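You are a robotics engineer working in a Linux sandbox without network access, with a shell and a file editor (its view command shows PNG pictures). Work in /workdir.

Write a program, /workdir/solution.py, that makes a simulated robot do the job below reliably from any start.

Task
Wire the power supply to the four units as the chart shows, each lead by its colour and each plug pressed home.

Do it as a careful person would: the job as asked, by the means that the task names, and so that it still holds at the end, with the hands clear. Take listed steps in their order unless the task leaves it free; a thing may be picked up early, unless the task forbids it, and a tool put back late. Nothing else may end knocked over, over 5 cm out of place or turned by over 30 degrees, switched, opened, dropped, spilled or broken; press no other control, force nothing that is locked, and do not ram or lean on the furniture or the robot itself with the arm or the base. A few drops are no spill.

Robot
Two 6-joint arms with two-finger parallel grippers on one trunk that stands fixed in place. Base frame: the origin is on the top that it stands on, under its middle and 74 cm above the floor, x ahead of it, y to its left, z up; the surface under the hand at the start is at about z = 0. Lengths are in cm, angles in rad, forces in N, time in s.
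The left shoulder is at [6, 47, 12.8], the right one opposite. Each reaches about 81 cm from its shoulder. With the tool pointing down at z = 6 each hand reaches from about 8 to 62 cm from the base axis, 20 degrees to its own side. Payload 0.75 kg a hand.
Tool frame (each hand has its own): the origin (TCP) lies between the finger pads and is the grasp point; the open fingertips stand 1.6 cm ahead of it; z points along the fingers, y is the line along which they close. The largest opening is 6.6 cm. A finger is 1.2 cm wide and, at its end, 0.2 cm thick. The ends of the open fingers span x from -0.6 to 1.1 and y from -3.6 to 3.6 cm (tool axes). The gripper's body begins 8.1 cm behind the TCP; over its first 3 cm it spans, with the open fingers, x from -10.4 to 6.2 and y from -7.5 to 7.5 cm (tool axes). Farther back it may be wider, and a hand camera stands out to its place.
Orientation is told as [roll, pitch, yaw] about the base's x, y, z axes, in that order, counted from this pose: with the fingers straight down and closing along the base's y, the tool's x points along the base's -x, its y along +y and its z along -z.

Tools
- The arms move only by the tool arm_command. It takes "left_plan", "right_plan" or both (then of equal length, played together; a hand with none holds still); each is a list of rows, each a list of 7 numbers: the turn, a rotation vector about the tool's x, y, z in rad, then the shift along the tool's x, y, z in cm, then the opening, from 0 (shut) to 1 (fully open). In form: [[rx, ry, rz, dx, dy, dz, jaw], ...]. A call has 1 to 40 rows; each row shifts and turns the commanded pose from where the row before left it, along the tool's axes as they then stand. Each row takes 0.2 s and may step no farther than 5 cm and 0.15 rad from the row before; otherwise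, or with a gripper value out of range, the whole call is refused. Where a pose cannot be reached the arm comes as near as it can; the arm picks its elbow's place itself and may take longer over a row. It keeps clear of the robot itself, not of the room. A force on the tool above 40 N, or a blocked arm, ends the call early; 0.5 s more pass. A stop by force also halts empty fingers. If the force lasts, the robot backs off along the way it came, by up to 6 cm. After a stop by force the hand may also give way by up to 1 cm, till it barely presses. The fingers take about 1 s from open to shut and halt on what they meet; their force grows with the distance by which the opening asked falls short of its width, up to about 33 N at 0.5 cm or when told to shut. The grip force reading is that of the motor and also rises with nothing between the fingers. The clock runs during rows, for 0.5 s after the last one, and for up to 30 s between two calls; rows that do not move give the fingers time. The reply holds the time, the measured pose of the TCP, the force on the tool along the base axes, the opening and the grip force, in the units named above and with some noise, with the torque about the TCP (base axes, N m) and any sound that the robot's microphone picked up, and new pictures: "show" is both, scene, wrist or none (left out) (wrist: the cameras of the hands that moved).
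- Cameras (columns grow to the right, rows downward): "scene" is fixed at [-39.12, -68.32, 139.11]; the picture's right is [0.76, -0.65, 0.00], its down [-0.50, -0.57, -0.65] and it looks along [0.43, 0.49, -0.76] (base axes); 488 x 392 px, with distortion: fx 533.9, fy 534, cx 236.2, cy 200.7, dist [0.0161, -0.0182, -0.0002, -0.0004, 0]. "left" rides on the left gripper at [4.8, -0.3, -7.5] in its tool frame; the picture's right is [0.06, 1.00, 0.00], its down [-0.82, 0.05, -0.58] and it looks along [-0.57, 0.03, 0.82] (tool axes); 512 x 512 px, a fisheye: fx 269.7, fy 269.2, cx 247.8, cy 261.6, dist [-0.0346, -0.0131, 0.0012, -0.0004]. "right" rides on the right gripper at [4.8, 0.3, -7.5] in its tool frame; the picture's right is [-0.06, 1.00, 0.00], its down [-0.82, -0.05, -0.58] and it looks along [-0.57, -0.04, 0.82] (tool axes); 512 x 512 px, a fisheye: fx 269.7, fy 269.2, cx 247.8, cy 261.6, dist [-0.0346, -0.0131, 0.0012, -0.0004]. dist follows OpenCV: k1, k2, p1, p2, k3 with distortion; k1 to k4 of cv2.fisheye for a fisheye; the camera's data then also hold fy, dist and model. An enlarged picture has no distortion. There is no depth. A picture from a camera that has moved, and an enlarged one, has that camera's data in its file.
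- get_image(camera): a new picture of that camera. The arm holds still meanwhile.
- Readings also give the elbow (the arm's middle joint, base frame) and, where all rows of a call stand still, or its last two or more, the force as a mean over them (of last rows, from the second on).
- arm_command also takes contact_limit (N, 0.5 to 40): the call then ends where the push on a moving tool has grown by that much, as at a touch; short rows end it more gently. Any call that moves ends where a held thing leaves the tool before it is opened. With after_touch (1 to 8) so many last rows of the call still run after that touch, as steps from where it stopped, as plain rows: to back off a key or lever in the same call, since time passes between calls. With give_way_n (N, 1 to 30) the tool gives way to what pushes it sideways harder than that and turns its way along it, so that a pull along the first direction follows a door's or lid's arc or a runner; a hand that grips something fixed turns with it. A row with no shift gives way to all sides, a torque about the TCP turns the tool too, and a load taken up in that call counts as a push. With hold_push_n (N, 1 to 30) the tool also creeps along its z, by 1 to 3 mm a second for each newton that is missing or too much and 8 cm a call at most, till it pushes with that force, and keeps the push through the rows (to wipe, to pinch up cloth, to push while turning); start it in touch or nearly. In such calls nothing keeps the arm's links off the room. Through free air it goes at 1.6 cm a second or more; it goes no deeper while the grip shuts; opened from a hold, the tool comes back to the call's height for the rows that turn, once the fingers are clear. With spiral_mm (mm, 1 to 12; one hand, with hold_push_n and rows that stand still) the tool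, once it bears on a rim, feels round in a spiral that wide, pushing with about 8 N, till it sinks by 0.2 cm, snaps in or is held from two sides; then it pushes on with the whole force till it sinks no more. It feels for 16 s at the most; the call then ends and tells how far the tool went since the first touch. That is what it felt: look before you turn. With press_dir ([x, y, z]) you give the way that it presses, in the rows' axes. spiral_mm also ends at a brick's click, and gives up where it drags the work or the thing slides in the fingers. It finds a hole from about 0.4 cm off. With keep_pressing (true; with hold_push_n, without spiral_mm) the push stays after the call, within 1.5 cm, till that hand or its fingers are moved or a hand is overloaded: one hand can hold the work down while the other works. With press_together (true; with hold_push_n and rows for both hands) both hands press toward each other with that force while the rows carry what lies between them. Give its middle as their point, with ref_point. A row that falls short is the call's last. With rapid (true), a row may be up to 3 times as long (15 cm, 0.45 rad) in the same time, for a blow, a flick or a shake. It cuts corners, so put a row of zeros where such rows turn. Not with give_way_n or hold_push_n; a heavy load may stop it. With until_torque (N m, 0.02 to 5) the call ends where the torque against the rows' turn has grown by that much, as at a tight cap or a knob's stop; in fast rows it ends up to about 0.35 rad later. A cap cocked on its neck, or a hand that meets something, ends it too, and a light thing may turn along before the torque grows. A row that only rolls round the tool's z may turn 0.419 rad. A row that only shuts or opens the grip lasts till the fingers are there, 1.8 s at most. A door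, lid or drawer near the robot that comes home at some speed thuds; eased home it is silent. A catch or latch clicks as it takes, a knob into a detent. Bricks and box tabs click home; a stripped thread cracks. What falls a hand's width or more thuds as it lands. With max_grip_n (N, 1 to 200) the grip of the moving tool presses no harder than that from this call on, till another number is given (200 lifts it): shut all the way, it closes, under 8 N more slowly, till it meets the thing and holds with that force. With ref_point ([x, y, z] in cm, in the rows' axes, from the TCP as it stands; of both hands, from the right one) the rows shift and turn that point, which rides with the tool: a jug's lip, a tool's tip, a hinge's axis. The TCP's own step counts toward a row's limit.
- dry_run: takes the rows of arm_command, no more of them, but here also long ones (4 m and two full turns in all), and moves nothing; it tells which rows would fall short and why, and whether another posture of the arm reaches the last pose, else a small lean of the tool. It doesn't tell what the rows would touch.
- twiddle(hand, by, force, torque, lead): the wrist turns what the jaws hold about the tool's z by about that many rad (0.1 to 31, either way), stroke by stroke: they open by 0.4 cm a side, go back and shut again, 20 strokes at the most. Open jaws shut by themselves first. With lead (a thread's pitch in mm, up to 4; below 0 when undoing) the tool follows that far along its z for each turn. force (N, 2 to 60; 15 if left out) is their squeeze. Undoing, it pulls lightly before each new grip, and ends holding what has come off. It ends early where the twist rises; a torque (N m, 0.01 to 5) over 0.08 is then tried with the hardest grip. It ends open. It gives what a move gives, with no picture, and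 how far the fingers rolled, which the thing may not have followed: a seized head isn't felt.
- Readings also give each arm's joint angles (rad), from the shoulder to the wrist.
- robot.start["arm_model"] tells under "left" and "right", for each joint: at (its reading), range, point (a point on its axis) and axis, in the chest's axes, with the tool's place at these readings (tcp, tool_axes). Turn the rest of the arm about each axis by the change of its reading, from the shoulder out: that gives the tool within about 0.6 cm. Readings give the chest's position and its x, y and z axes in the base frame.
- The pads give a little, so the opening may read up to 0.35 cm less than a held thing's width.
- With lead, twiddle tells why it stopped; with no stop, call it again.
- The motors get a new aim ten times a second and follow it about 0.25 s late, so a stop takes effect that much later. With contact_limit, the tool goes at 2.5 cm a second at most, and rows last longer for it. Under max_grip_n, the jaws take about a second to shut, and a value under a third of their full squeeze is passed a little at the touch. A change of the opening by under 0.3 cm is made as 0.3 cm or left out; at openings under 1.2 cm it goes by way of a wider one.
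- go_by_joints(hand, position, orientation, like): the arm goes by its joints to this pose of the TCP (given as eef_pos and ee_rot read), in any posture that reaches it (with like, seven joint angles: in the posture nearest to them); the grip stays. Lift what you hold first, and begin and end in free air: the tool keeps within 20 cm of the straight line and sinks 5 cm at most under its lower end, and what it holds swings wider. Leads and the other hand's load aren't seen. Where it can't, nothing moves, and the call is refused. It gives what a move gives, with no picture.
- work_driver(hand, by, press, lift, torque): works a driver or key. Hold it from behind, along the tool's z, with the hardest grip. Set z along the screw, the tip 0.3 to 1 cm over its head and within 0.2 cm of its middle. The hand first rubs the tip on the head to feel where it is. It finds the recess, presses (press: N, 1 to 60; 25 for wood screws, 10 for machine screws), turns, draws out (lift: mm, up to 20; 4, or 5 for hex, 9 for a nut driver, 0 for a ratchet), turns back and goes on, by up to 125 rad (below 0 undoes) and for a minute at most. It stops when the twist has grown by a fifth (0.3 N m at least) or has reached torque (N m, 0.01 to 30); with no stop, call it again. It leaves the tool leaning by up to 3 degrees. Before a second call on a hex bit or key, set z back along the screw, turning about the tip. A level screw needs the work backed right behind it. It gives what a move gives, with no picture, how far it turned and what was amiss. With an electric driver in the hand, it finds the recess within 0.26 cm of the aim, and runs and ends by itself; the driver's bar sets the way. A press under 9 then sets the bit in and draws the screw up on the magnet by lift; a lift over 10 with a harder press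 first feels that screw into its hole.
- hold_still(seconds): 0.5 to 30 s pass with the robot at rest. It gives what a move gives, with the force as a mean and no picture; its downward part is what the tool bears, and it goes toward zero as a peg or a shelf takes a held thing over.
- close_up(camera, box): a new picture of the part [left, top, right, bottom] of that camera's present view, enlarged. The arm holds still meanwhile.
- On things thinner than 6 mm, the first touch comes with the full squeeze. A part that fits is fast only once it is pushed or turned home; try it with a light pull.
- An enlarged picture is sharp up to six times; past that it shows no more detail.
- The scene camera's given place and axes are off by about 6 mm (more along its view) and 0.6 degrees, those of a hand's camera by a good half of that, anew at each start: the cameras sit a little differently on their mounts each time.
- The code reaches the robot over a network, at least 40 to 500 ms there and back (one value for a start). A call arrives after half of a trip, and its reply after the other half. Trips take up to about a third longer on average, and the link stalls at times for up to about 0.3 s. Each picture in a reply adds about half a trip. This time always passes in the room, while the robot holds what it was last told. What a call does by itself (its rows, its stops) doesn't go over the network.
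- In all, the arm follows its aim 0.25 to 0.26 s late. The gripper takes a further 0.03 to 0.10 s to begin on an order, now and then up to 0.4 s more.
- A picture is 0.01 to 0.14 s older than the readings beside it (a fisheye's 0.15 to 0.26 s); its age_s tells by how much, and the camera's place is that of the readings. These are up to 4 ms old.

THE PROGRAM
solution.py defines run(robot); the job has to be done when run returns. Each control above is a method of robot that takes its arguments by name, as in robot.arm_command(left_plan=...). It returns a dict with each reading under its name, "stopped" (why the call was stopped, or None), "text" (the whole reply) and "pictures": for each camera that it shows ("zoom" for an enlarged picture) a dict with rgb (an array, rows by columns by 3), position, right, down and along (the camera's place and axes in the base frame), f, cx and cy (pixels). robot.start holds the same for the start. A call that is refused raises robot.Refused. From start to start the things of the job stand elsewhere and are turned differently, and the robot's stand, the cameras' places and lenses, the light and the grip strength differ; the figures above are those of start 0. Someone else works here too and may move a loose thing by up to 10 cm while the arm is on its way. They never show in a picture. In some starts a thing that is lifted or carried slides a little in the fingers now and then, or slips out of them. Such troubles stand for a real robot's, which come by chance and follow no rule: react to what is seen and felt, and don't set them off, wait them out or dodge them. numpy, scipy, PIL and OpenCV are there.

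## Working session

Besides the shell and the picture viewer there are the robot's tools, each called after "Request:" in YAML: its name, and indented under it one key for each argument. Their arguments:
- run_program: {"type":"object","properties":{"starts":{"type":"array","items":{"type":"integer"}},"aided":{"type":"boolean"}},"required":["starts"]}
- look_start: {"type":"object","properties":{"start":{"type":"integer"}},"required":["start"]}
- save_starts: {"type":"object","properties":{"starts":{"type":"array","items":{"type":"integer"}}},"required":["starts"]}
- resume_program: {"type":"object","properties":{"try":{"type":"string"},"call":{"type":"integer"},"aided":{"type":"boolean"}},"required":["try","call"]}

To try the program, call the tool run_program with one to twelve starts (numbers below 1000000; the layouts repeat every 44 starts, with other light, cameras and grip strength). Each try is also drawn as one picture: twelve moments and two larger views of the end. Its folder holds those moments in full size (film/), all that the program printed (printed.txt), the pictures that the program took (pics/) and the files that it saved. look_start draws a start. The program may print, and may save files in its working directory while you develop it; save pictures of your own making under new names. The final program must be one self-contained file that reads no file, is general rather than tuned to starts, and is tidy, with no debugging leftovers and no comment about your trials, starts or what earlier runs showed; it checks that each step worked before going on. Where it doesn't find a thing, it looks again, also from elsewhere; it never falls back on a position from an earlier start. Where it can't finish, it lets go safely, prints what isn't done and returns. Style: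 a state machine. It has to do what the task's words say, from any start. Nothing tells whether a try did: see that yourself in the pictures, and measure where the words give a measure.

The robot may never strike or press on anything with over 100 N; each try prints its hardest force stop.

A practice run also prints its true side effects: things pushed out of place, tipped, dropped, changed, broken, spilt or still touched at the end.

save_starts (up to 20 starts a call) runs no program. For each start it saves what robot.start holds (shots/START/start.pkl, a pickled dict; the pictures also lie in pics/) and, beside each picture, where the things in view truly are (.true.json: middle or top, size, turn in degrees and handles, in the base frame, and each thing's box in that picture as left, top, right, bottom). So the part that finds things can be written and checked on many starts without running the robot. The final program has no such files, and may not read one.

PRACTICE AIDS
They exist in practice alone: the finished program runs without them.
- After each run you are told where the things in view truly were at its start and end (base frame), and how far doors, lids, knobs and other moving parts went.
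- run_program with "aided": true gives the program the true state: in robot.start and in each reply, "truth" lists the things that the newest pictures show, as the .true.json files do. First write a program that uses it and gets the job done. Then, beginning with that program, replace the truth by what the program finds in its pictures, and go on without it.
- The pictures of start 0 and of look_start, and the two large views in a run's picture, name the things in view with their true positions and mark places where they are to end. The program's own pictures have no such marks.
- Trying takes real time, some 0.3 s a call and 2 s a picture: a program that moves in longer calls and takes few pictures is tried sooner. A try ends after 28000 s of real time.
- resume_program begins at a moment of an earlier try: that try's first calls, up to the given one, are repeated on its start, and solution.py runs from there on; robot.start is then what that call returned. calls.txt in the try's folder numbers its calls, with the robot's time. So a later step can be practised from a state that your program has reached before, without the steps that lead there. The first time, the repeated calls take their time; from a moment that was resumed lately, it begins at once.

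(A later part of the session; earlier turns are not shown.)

```bash
cd /workdir && cat src/50_* src/55_* src/60_*
```

```text
# ---------------------------------------------------------------- arm kinematics

JOINTS = [0, 1, 3, 4, 5, 6]


def wrapped(angle):
    return (angle + np.pi) % (2 * np.pi) - np.pi


class Kinematics:
    """Six joints: waist, shoulder, elbow and a wrist whose three axes meet."""

    def __init__(self, model, chest):
        self.at = np.array(model["at"])[JOINTS]
        self.low, self.high = np.array(model["range"])[JOINTS].T
        self.points = chest(np.array(model["point"])[JOINTS])
        self.axes = unit(np.array(model["axis"])[JOINTS] @ chest.R.T)
        self.tool = chest @ Pose(Rotation.from_matrix(np.array(model["tool_axes"]).T).as_matrix(), model["tcp"])
        self.shoulder, elbow, wrist = self.points[[1, 2, 4]]
        self.upper, self.fore = norm(elbow - self.shoulder), norm(wrist - elbow)
        self.hand = norm(self.tool.p - wrist)
        self.sense = np.sign(self.axes[0, 2])
        self.zero = np.zeros(6)
        self.zero = wrapped(self.at - self.solve(self.tool.R, self.tool.p)[0])

    def forward(self, q):
        """The tool's pose, and the joints' points and axes."""
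        chain, points, axes = Pose(), [], []
        for angle, point, axis in zip(q - self.at, self.points, self.axes):
            points.append(chain(point))
            axes.append(chain.R @ axis)
            R = turn(axis * angle)
            chain = chain @ Pose(R, point - R @ point)
        return chain @ self.tool, np.array(points), np.array(axes)

    def solve(self, R, p):
        """Joint angles, elbow, wrist and the reach to spare for tool poses (any number at once)."""
        z = R[..., 2]
        wrist = p - self.hand * z
        d = wrist - self.shoulder
        heading, span = np.arctan2(d[..., 1], d[..., 0]), norm(d, axis=-1)
        rise = np.arcsin(d[..., 2] / span) + np.arccos(
            np.clip((self.upper ** 2 + span ** 2 - self.fore ** 2) / (2 * self.upper * span), -1, 1))
        out = level(heading)
        side = np.cross(UP, out)
        elbow = self.shoulder + self.upper * (np.cos(rise)[..., None] * out + np.sin(rise)[..., None] * UP)
        fore = unit(wrist - elbow)
        dip = np.arctan2(-fore[..., 2], np.sum(fore * out, axis=-1))
        hinge = unit(np.cross(fore, z))
        roll = np.arctan2(np.sum(np.cross(side, hinge) * fore, axis=-1), np.sum(side * hinge, axis=-1))
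        y = R[..., 1]
        spin = np.arctan2(np.sum(np.cross(hinge, y) * z, axis=-1), np.sum(hinge * y, axis=-1))
        q = np.stack([self.sense * heading, -rise, dip + rise, self.sense * roll, angle_between(fore, z),
                      self.sense * spin], axis=-1)
        return wrapped(q + self.zero), elbow, wrist, self.upper + self.fore - span


# ---------------------------------------------------------------- self-calibration

SIDES = ("left", "right")
ARM_SPREAD = np.r_[rad([1.2, 1.0, 1.0, 2.5, 2.0, 2.5]), 0.35, 0.35, 0.6, rad([0.4] * 3)]
SIGHT_NOISE = np.r_[[0.05] * 3, rad([0.2] * 3)]


class Calibration:
    """Kalman filter over each arm's joint offsets and camera mount, and the machine base's x, y and turn."""

    def __init__(self, kinematics, mounts):
        self.kinematics, self.mounts = kinematics, mounts
        self.x = np.zeros(27)
        self.cov = np.diag(np.r_[ARM_SPREAD, ARM_SPREAD, 1, 1, 1] ** 2)

    @staticmethod
    def _block(side):
        return np.arange(12) + 12 * SIDES.index(side)

    def offsets(self, side):
        return self.x[self._block(side)[:6]]

    def base(self, x=None):
        x = self.x if x is None else x
        return Pose(turn(UP * x[26]), [x[24], x[25], 0.0])

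    def mount(self, side, x=None):
        return self.mounts[side].nudged((self.x if x is None else x)[self._block(side)[6:]])

    def tool(self, side, read, q, x=None):
        """Where the tool truly is when it reads as read, at joint angles q."""
        kinematics, offsets = self.kinematics[side], (self.x if x is None else x)[self._block(side)[:6]]
        return kinematics.forward(q + offsets)[0] @ kinematics.forward(q)[0].inverse() @ read

    def place_base(self, pose, spread):
        self.x[24:] = pose.p[0], pose.p[1], np.arctan2(pose.R[1, 0], pose.R[0, 0])
        self.cov[24:], self.cov[:, 24:] = 0, 0
        self.cov[24:, 24:] = np.diag([spread, spread, spread / 20]) ** 2

    def expect(self, side, read, q):
        """The hand camera's pose in the base's frame, its derivative by the state, and its covariance."""
        def camera(x):
            return self.base(x).inverse() @ self.tool(side, read, q, x) @ self.mount(side, x)

        expected, slope = camera(self.x), np.zeros((6, 27))
        for k in np.r_[self._block(side), 24:27]:
            slope[:, k] = expected.offset_to(camera(self.x + 1e-4 * np.eye(27)[k])) / 1e-4
        return expected, slope, slope @ self.cov @ slope.T + np.diag(SIGHT_NOISE ** 2)

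    def doubt(self, side, pose=None):
        """How unsure the camera's place on the hand is, or would be after a sighting from that tool pose."""
        cov = self.cov
        if pose is not None:
            _, slope, spread = self.expect(side, pose, self.kinematics[side].solve(pose.R, pose.p)[0])
            cov = cov - cov @ slope.T @ np.linalg.solve(spread, slope @ cov)
        return np.sqrt(np.diag(cov)[self._block(side)[6:9]].sum())

    def observe(self, side, read, q, camera, cov):
        """Takes in a sighting of the base. Returns False, and learns nothing, if it does not fit."""
        self.cov[24:, 24:] += np.diag([0.02, 0.02, 0.001]) ** 2
        expected, slope, spread = self.expect(side, read, q)
        surprise, weight = expected.offset_to(camera), np.linalg.inv(spread + cov)
        if surprise @ weight @ surprise > 45:
            return False
        gain = self.cov @ slope.T @ weight
        self.x += gain @ surprise
        self.cov = self.cov - gain @ slope @ self.cov
        self.cov = (self.cov + self.cov.T) / 2
        return True


# ---------------------------------------------------------------- what the hand must keep clear of

# Balls that fill the hand: x, y, z in tool axes and radius. A finger's y counts from its pad.
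FINGER_BALLS = np.array([(x, y, z, r) for xs, y, z, r in (
    ((-0.3, 0.45), 0.05, 1.3, 0.3), ((-0.45, 0.6), 0.2, 0.45, 0.45), ((-0.7, 0.7), 0.35, -0.6, 0.65),
    ((-1.0, 0.9), 0.65, -2.0, 0.9), ((-1.4, 1.2), 1.3, -3.9, 1.25), ((-0.7, 0.6), 1.6, -6.0, 1.4)) for x in xs])
HAND_BALLS = np.array([(x, y, -8.25, 1.35) for x in (-2.2, 1.4) for y in np.linspace(-6.3, 6.3, 7)]
                      + [(x, y, z, 1.9) for x, z in ((-9.0, -11.3), (-7.0, -12.6), (-9.2, -13.0)) for y in (-0.8, 0.8)]
                      + [(4.9, 0, -8.0, 1.45), (3.3, 0, -9.2, 1.1), (-4.5, 0, -11.0, 1.6)]
                      + [(0, 0, -11.5, 3.3), (0, 0, -15.5, 3.3), (0, 0, -20.0, 4.0)])
FOREARM_RADIUS = 4.0
CORD_LENGTH = 27.0

# This far to the right of the base's middle the bench holds things of other jobs, up to this height.
WORKPLACE_END, CLUTTER = 42.0, 10.0


def hand_balls(opening, held=None):
    balls = [(FINGER_BALLS + [0, opening / 2, 0, 0]) * [1, side, 1, 1] for side in (1, -1)] + [HAND_BALLS]
    if held is not None:
        balls.append(np.c_[held.at(np.array([-1.8, -0.7, 0.7, 2.0])), [0.4, 0.65, 0.65, 0.3]])
    return np.vstack(balls)


def beyond(excess):
    """Distance to a solid, from how far a point lies beyond each of its faces."""
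    return norm(np.maximum(excess, 0), axis=-1) + np.minimum(excess.max(axis=-1), 0)


def cord_between(first, second):
    """The likely run of a cord from one plug to the other."""
    t = np.linspace(0, 1, 19)[:, None]
    a, b = first.at(RELIEF_END), second.at(RELIEF_END)
    for swell in np.arange(2.0, 20.0):
        run = (1 - t) ** 2 * (a * (1 + 2 * t) - 3 * t * swell * first.axis) \
            + t ** 2 * (b * (3 - 2 * t) - 3 * (1 - t) * swell * second.axis)
        if norm(np.diff(run, axis=0), axis=1).sum() > CORD_LENGTH:
            break
    return np.maximum(run, [-np.inf, -np.inf, CORD_RADIUS])


class Room:
    """The machine base, the chart, the robot's own stands and the leads, as far as they are known."""

    def __init__(self, calibration):
        self.calibration, self.chart = calibration, None
        self.seated = {}
        self.loose = {colour: [] for colour in HUES}
        self.stands = [(0.0, 0.0, 5.7, 10.5), (-1.0, 0.0, 3.2, 40.0)]
        for kinematics in calibration.kinematics.values():
            self.stands += [(*kinematics.shoulder[:2], 11.0, 1.2), (*kinematics.shoulder[:2], 7.5, 17.0)]

    def supposing(self, colour, loose, number=None):
        """The room as it would be with that lead's loose plugs elsewhere, and one more in the socket number."""
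        room = copy.copy(self)
        room.loose = {**self.loose, colour: loose}
        room.seated = self.seated if number is None else {**self.seated, number: colour}
        return room

    def socket(self, number):
        return self.calibration.base()(SOCKETS[number])

    def home(self, number):
        """A plug as it sits when it is pressed home in that socket."""
        return Plug(self.socket(number) + (PIN_TIP - HOME_DEPTH) * UP, -UP)

    def plugs(self, colour):
        return [self.home(number) for number, own in self.seated.items() if own == colour] + self.loose[colour]

    def cords(self, colours=HUES):
        pairs = [self.plugs(colour) for colour in colours]
        return [cord_between(*pair) for pair in pairs if len(pair) == 2]

    def to_base(self, points):
        local = self.calibration.base().local(points)[..., None, :]
        return beyond(np.maximum(BLOCKS[:, 0] - local, local - BLOCKS[:, 1])).min(axis=-1)

    def to_chart(self, points):
        """Until the chart has been seen, all the space behind the base is kept free for it."""
        chart = self.chart or self.calibration.base() @ Pose(p=[0, BLOCKS[1, 1, 1] - CHART_FRONT, 0])
        x, y, z = np.moveaxis(chart.local(points), -1, 0)
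        face = np.maximum(z * np.cos(CHART_LEAN) - (y - CHART_FRONT) * np.sin(CHART_LEAN), z - CHART_HEIGHT)
        return beyond(np.stack([np.abs(x) - CHART_HALF_WIDTH * (1 if self.chart else 2), face], axis=-1))

    def to_cords(self, points, colours=HUES):
        return cdist(points, np.concatenate(self.cords(colours) + [np.full((1, 3), 1e3)])).min(axis=1)

    def distance(self, points, but=None):
        """From the points to the nearest hard thing other than the table and the plug at the place but."""
        points = np.asarray(points, float)
        nearest = np.minimum(self.to_base(points), self.to_chart(points))
        along = self.calibration.base().local(points)[..., 0]
        nearest = np.minimum(nearest, beyond(np.stack([WORKPLACE_END - along, points[..., 2] - CLUTTER], axis=-1)))
        for x, y, radius, height in self.stands:
            excess = np.stack([norm(points[..., :2] - [x, y], axis=-1) - radius, points[..., 2] - height], axis=-1)
            nearest = np.minimum(nearest, beyond(excess))
        for plug in itertools.chain(*map(self.plugs, HUES)):
            if but is None or norm(plug.centre - but) > 1.1:
                along = np.clip((points - plug.centre) @ plug.axis, -1.7, 1.3)
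                nearest = np.minimum(nearest, norm(points - plug.at(along), axis=-1) - BODY_RADIUS)
        return nearest
```

```bash
cd /workdir && cat src/65_* src/67_*
```

```text
# ---------------------------------------------------------------- planning for one arm

# A grasp's angle lies between the fingers and the plug's pin, which then points to the camera's side.
SEATING_ANGLES = rad([28, 36, 44, 52, 58, 64])
CARRYING_ANGLES = rad([40, 52, 70, 90, 105, -70, -90, -105])
FINGERTIP, PINCH_OPENING, FULL_OPENING, APPROACH = 1.6, 2.6, 6.6, 7.0
TETHER = 20.0
Grasp = namedtuple("Grasp", "cost pose angle")


def stacked(poses):
    return np.array([pose.R for pose in poses]), np.array([pose.p for pose in poses])


def grasp_pose(plug, closing, angle):
    """The tool round the plug, closing about along the given line, as deep as the table lets the fingers go."""
    y = unit(closing - (closing @ plug.axis) * plug.axis)
    if abs(plug.axis[2]) < 0.6 and abs(y[2]) < 0.2:
        flat = unit(np.cross(UP, plug.axis))
        y = flat * np.sign(flat @ y)
    z = np.cos(angle) * plug.axis + np.sin(angle) * np.cross(plug.axis, y)
    R = np.column_stack([np.cross(y, z), y, z])
    middle = plug.at(-0.15)
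    lowest = middle[2] + min(-0.6 * R[2, 0], 0.8 * R[2, 0]) - abs(y[2]) * PINCH_OPENING / 2
    depth = np.clip((lowest + 0.1) / max(-z[2], 0.1), 0.0, 0.55)
    return Pose(R, middle - (FINGERTIP - depth) * z)


def lying_grasp(angle):
    """The grasp of a plug that lies on the table at the origin, pointing along x, and that plug as it is held."""
    plug = Plug(BODY_RADIUS * UP, [1, 0, 0])
    pose = grasp_pose(plug, np.array([0, -np.sign(angle), 0]), angle)
    return pose, plug.moved(pose.inverse())


def seating_pose(held, plug, turned):
    """The tool's pose, near the axes turned, that puts the held plug (tool frame) where plug is."""
    R = turn_onto(turned @ held.axis, plug.axis) @ turned
    return Pose(R, plug.centre - R @ held.centre)


class Planner:
    """Rates tool poses and ways between them for one arm; the lower a cost the better, inf is impossible."""

    def __init__(self, room, kinematics):
        self.room, self.kinematics = room, kinematics

    def strain(self, R, p):
        q, _, _, spare = self.kinematics.solve(R, p)
        to_limit = np.minimum(q - self.kinematics.low, self.kinematics.high - q).min(axis=-1)
        slack = np.stack([(spare - 1.2) / 6, (to_limit - 0.08) / 0.3, (q[..., 4] - 0.2) / 0.4])
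        return np.where(slack.min(axis=0) > 0, np.sum(np.clip(1 - slack, 0, 1) ** 2, axis=0), np.inf)

    def _balls(self, R, p, opening, held):
        balls = hand_balls(opening, held)
        _, elbow, wrist, _ = self.kinematics.solve(R, p)
        forearm = wrist[:, None] + np.array([0.2, 0.4, 0.6, 0.8])[:, None] * (elbow - wrist)[:, None]
        centres = np.concatenate([p[:, None] + np.einsum("nij,bj->nbi", R, balls[:, :3]), forearm], axis=1)
        return centres, np.r_[balls[:, 3], [FOREARM_RADIUS] * 4]

    def clearance(self, R, p, opening, held=None, but=None):
        """How far the hand stays from hard things; the fingers' ends alone may reach the table."""
        centres, radii = self._balls(R, p, opening, held)
        above = centres[..., 2] + np.where(radii < 1.0, 1.0, 0.0)
        return (np.minimum(self.room.distance(centres, but), above) - radii).min(axis=1)

    def brushing(self, R, p, opening, cords):
        """Roughly how many cm of the cords the hand would push aside."""
        raised = np.concatenate([cord[cord[:, 2] > 1.5] for cord in cords] + [np.zeros((0, 3))])
        if not len(raised):
            return np.zeros(len(p))
        centres, radii = self._balls(R, p, opening, None)
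        gaps = (cdist(centres.reshape(-1, 3), raised).reshape(len(p), -1, len(raised)) - radii[:, None]).min(axis=1)
        return np.clip(1 - gaps / 2, 0, 1.5).sum(axis=1)

    def cost(self, R, p, opening=PINCH_OPENING, cords=(), but=None, room=0.25):
        total = self.strain(R, p)
        able = np.isfinite(total)
        if able.any():
            spare = self.clearance(R[able], p[able], opening, but=but) - room
            total[able] += np.where(spare > 0, 1 / (0.3 + np.clip(spare, 0, 3)), np.inf) \
                + 0.15 * self.brushing(R[able], p[able], opening, cords)
        return total

    def _with_access(self, R, p, shifts, cords, but):
        """The cost of poses that the hand also has to reach from the shifted ones."""
        costs = self.cost(R, p, cords=cords, but=but)
        for shift in shifts:
            able = np.isfinite(costs)
            if able.any():
                costs[able] += 0.3 * self.cost(R[able], (p + shift)[able], cords=cords, but=but)
        return costs

    def grasp_costs(self, R, p, but=None):
        return self._with_access(R, p, (-APPROACH * R[..., 2], 5 * UP), self.room.cords(), but)

    def lying_costs(self, places, headings, angle):
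        """The cost of that grasp for plugs lying at the places."""
        pose, spins = lying_grasp(angle)[0], turns_about(UP, headings)
        return self.grasp_costs(spins @ pose.R, places + spins @ pose.p)

    def grasps(self, plug, angles):
        """The best grasp of the plug at each of the angles that has one."""
        flat, other = across(plug.axis)
        closings = [np.cos(a) * flat + np.sin(a) * other for a in np.arange(24) * np.pi / 12]
        found = []
        for angle in angles:
            poses = [grasp_pose(plug, closing, angle) for closing in closings]
            R, p = stacked(poses)
            depth = FINGERTIP - np.sum((plug.centre - p) * R[..., 2], axis=1)
            lowest = p[:, 2] + FINGERTIP * R[:, 2, 2] - np.abs(R[:, 2, 1]) * PINCH_OPENING / 2
            usable = (lowest > -0.2) & (depth > -0.1) & (R[:, 2, 2] < -0.35)
            costs = np.where(usable, self.grasp_costs(R, p, plug.centre) + 2 * np.abs(R[:, 2, 1]), np.inf)
            if np.isfinite(costs.min()):
                found.append(Grasp(costs.min(), poses[costs.argmin()], angle))
        return found

    def seatings(self, number, held, partner=None):
        """Costs, axes and places of the tool, all round the socket, with the held plug pressed home."""
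        home = self.room.home(number)
        R = turns_about(UP, np.arange(36) * np.pi / 18) @ turn_onto(held.axis, -UP)
        p = home.centre - R @ held.centre
        cords = self.room.cords() + ([] if partner is None else [cord_between(home, self.room.home(partner))])
        return self._with_access(R, p, (7.5 * UP, 2 * UP - 4 * R[..., 2]), cords, home.centre), R, p

    def _leg(self, start, end, style):
        """Tool poses from start to end: straight, by the joints, or straight but turned as by the joints."""
        q0, q1 = (self.kinematics.solve(pose.R, pose.p)[0] for pose in (start, end))
        offset = start.offset_to(end)
        count = int(max(norm(offset[:3]) / 3, norm(offset[3:]) / 0.13,
                        0 if style == "straight" else np.abs(q1 - q0).max() / 0.13)) + 1
        shares = np.arange(1, count + 1) / count
        if style == "straight":
            return [start.nudged(offset * share) for share in shares]
        swung = [self.kinematics.forward(q0 + (q1 - q0) * share)[0] for share in shares[:-1]] + [end]
        if style == "joints":
            return swung
        return [Pose(pose.R, start.p + offset[:3] * share) for pose, share in zip(swung, shares)]

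    def _raised(self, R, p, height):
        """The pose lifted to that height, and drawn in toward the shoulder where the arm is too short for that."""
        if height <= p[2]:
            return Pose(R, p)
        p = np.array([p[0], p[1], height])
        lacking = max(0.0, 2.5 - self.kinematics.solve(R, p)[3])
        return Pose(R, p + 1.5 * lacking * unit((self.kinematics.shoulder - p) * [1, 1, 0]))

    def _ways(self, start, goal, heights):
        """Ways that rise to one of the heights, cross and come down; the hand may turn while it rises."""
        clear = start.shifted(4 * UP)
        for height, style in itertools.product(heights, ("straight", "turned", "joints")):
            first, last = self._raised(start.R, start.p, height), self._raised(goal.R, goal.p, height)
            ending = self._leg(last, goal, "straight")
            yield self._leg(start, first, "straight") + self._leg(first, last, style) + ending
            if height > clear.p[2] + 4:
                for R in (goal.R, turn_onto(start.R[:, 2], -UP) @ start.R):
                    first = self._raised(R, start.p, height)
                    yield self._leg(start, clear, "straight") + self._leg(clear, first, style) \
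                        + self._leg(first, last, style) + ending

    def route(self, start, goal, opening, held=None, anchor=None, heights=(0, 13, 18, 24, 30, 36)):
        """The best free way from start to goal, with the held plug's cord tied at anchor; None if there is none."""
        ends = self.clearance(*stacked([start, goal]), opening, held)
        cords, best, least = self.room.cords(), None, np.inf
        for poses in self._ways(start, goal, heights):
            R, p = stacked([start] + poses)
            q, _, _, spare = self.kinematics.solve(R, p)
            if (spare[1:].min() < 0.8 or q[1:, 4].min() < 0.12 or np.abs(np.diff(q, axis=0)).max() > 0.45
                    or np.any(q[1:] < self.kinematics.low + 0.05) or np.any(q[1:] > self.kinematics.high - 0.05)):
                continue
            needed = np.minimum(1.2, np.minimum(ends[0] + 0.1 * norm(p - start.p, axis=1),
                                                ends[1] + 0.1 * norm(p - goal.p, axis=1)) - 0.4)
            gaps = self.clearance(R, p, opening, held)
            if np.any(gaps < needed):
                continue
            cost = 0.1 * len(poses) + 0.06 * np.sum(np.clip(4 - gaps, 0, 4) ** 2) \
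                + 0.25 * self.brushing(R, p, opening, cords).sum()
            if anchor is not None:
                stretch = norm(p + R @ held.at(RELIEF_END) - anchor, axis=1)
                if stretch.max() > max(TETHER + 3, stretch[0] + 0.5):
                    continue
                cost += np.clip(stretch - TETHER + 1, 0, None).sum()
            if cost < least:
                best, least = poses, cost
        return best

    def viewpoints(self, start, target, distance, mount, taken=(), pitches=(42, 20, 0, -20)):
        """Costs and tool poses that show target from that far, unlike the sight lines taken; the handiest first."""
        sight = np.array([-np.sin(rad(18)), 0.0, np.cos(rad(18))])
        R = np.array([tool_axes(yaw, pitch) for yaw in np.arange(12) * np.pi / 6 for pitch in rad(pitches)])
        eyes = target - distance * R @ sight
        p = eyes - R @ mount.p
        now = self.kinematics.solve(start.R, start.p)[0]
        costs = self.cost(R, p, FULL_OPENING, self.room.cords() * 4, room=2.0) \
            + 0.4 * np.abs(self.kinematics.solve(R, p)[0] - now).max(axis=1) + 0.02 * norm(p - start.p, axis=1) \
            + 3 * np.array([behind_blocks(self.room.calibration.base(), eye, target) for eye in eyes])
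        for line in taken:
            costs += 6 * np.clip(1 - angle_between(target - eyes, line) / rad(35), 0, 1)
        return [(costs[k], Pose(R[k], p[k])) for k in np.argsort(costs) if np.isfinite(costs[k])]


# ---------------------------------------------------------------- planning for a lead

# With one plug held upright this high its twin hangs free, or just reaches the table; it hangs this far aside.
HANG_HEIGHT, TOUCHDOWN_HEIGHT, HANG_ASIDE = 31.0, 19.0, 6.0
RELAY_COST = 7.0
Plan = namedtuple("Plan", "cost side plug grasp socket spot")
Delivery = namedtuple("Delivery", "cost seat hang landing")


def awkwardness(angle):
    """Grasps near this angle give the hand's camera the best view of pin and socket."""
    return ((angle - rad(48)) / rad(16)) ** 2


class Tactics:
    """Decides which arm takes which plug of a lead, and whether to a socket or first to a handier spot."""

    def __init__(self, room, colour, sockets):
        self.room, self.colour, self.sockets = room, colour, sockets
        self.open = [number for number in sockets if number not in room.seated]
        self.kinematics = room.calibration.kinematics
        self.cleared = room.supposing(colour, [])
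        self.landings = {number: self._landings(number) for number in self.open if len(self.open) == 2}

    def _partner(self, number):
        return sum(self.sockets) - number

    def _twin(self, plug):
        return next((other for other in self.room.plugs(self.colour) if other is not plug), None)

    def _crowding(self, places):
        """The cost of letting a plug lie at each of the places."""
        free = self.cleared.distance(places + BODY_RADIUS * UP)
        cost = 4 * np.clip(1 - (free - 3) / 4, 0, 1) ** 2 + 3 * np.clip(1 - self.cleared.to_cords(places) / 5, 0, 1)
        return np.where((free > 3) & (places[:, 0] > 5), cost, np.inf)

    def _readiness(self, room, places, headings, numbers):
        """The cost of getting a plug that lies so into one of the sockets, straight away or by way of a relay."""
        best = np.full(len(places), 20.0)
        for planner in (Planner(room, kinematics) for kinematics in self.kinematics.values()):
            for angle in SEATING_ANGLES[2:]:
                seating = min(planner.seatings(number, lying_grasp(angle)[1])[0].min() for number in numbers)
                if np.isfinite(seating):
                    best = np.minimum(best, planner.lying_costs(places, headings, angle) + seating + awkwardness(angle))
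            for angle in rad([90, -90]):
                best = np.minimum(best, planner.lying_costs(places, headings, angle) + RELAY_COST)
        return best

    def _landings(self, number):
        """The best spots for the twin while the first plug goes into that socket, and their costs."""
        bearings, reach = np.tile(np.arange(24) * np.pi / 12, 2), np.repeat([13.0, 15.5], 24)
        spots = self.room.socket(number) * [1, 1, 0] + reach[:, None] * level(bearings)
        costs = self._crowding(spots)
        free = np.isfinite(costs)
        skews = rad([-50, -25, 0, 25, 50])
        ready = self._readiness(self.room.supposing(self.colour, [], number), np.repeat(spots[free], 5, axis=0),
                                (bearings[free, None] + skews).ravel(), [self._partner(number)])
        costs[free] += 0.6 * ready.reshape(-1, 5).mean(axis=1)
        best = np.argsort(costs)[:8]
        return spots[best], costs[best]

    def delivery(self, side, held, number, aside):
        """The best tool pose for seating the held plug and, if its twin hangs from it, for letting that down."""
        planner = Planner(self.cleared, self.kinematics[side])
        costs, R, p = planner.seatings(number, held, self._partner(number) if len(self.open) == 1 else None)
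        best = np.argsort(costs)[:10]
        if len(self.open) == 1 or not np.isfinite(costs[best[0]]):
            return Delivery(costs[best[0]], Pose(R[best[0]], p[best[0]]), None, None)
        spots, spot_costs = self.landings[number]
        k, j = (grid.ravel() for grid in np.meshgrid(best, np.arange(len(spots))))
        hang = spots[j] - R[k] @ (held.centre + HANG_ASIDE * aside)
        total = costs[k] + spot_costs[j] + 0.3 * sum(planner.cost(R[k], hang + height * UP, room=2.0)
                                                     for height in (HANG_HEIGHT, TOUCHDOWN_HEIGHT))
        n = np.argmin(total)
        return Delivery(total[n], Pose(R[k[n]], p[k[n]]), Pose(R[k[n]], hang[n]), spots[j[n]])

    def aside(self, plug, tool):
        """The way from the plug across to its twin, in the axes of the tool that holds it."""
        twin = self._twin(plug)
        way = np.zeros(3) if twin is None else twin.centre - plug.centre
        return unit(way - (way @ plug.axis) * plug.axis) @ tool.R

    def _grasps(self, angles):
        for side, plug in itertools.product(SIDES, self.room.loose[self.colour]):
            for grasp in Planner(self.room, self.kinematics[side]).grasps(plug, angles):
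                yield side, plug, grasp

    def direct_plans(self):
        plans = []
        for (side, plug, grasp), number in itertools.product(list(self._grasps(SEATING_ANGLES)), self.open):
            delivery = self.delivery(side, plug.moved(grasp.pose.inverse()), number, self.aside(plug, grasp.pose))
            cost = grasp.cost + awkwardness(grasp.angle) + delivery.cost
            plans.append(Plan(cost, side, plug, grasp, number, None))
        return [plan for plan in plans if np.isfinite(plan.cost)]

    def _spots(self, plug):
        """Places and headings within the cord's easy reach, and the cost of laying the plug down so."""
        twin = self._twin(plug)
        anchor = (twin or plug).centre * [1, 1, 0]
        grid = np.meshgrid(np.arange(24) * np.pi / 12, [9.0, 12.0, 15.0, 18.0], rad([-75, -50, -25, 0, 25, 50, 75]))
        bearings, reach, skews = (values.ravel() for values in grid)
        places, headings = anchor + reach[:, None] * level(bearings), bearings + skews
        costs = self._crowding(places) + 0.04 * norm(places - plug.centre, axis=1) + 0.3 * np.abs(skews) \
            + 0.3 * angle_between(level(headings), plug.axis)
        best = np.argsort(costs)[:min(300, np.isfinite(costs).sum())]
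        places, headings, costs = places[best], headings[best], costs[best]
        return places, headings, costs + self._readiness(self.cleared, places, headings, self.open)

    def relay_plans(self):
        spots = {id(plug): self._spots(plug) for plug in self.room.loose[self.colour]}
        plans = []
        for side, plug, grasp in self._grasps(CARRYING_ANGLES):
            places, headings, costs = spots[id(plug)]
            planner = Planner(self.cleared, self.kinematics[side])
            costs = costs + planner.lying_costs(places, headings, grasp.angle)
            if np.isfinite(costs).any():
                k = np.argmin(costs)
                spot = Plug(places[k] + BODY_RADIUS * UP, level(headings[k]))
                plans.append(Plan(grasp.cost + costs[k], side, plug, grasp, None, spot))
        return plans
```

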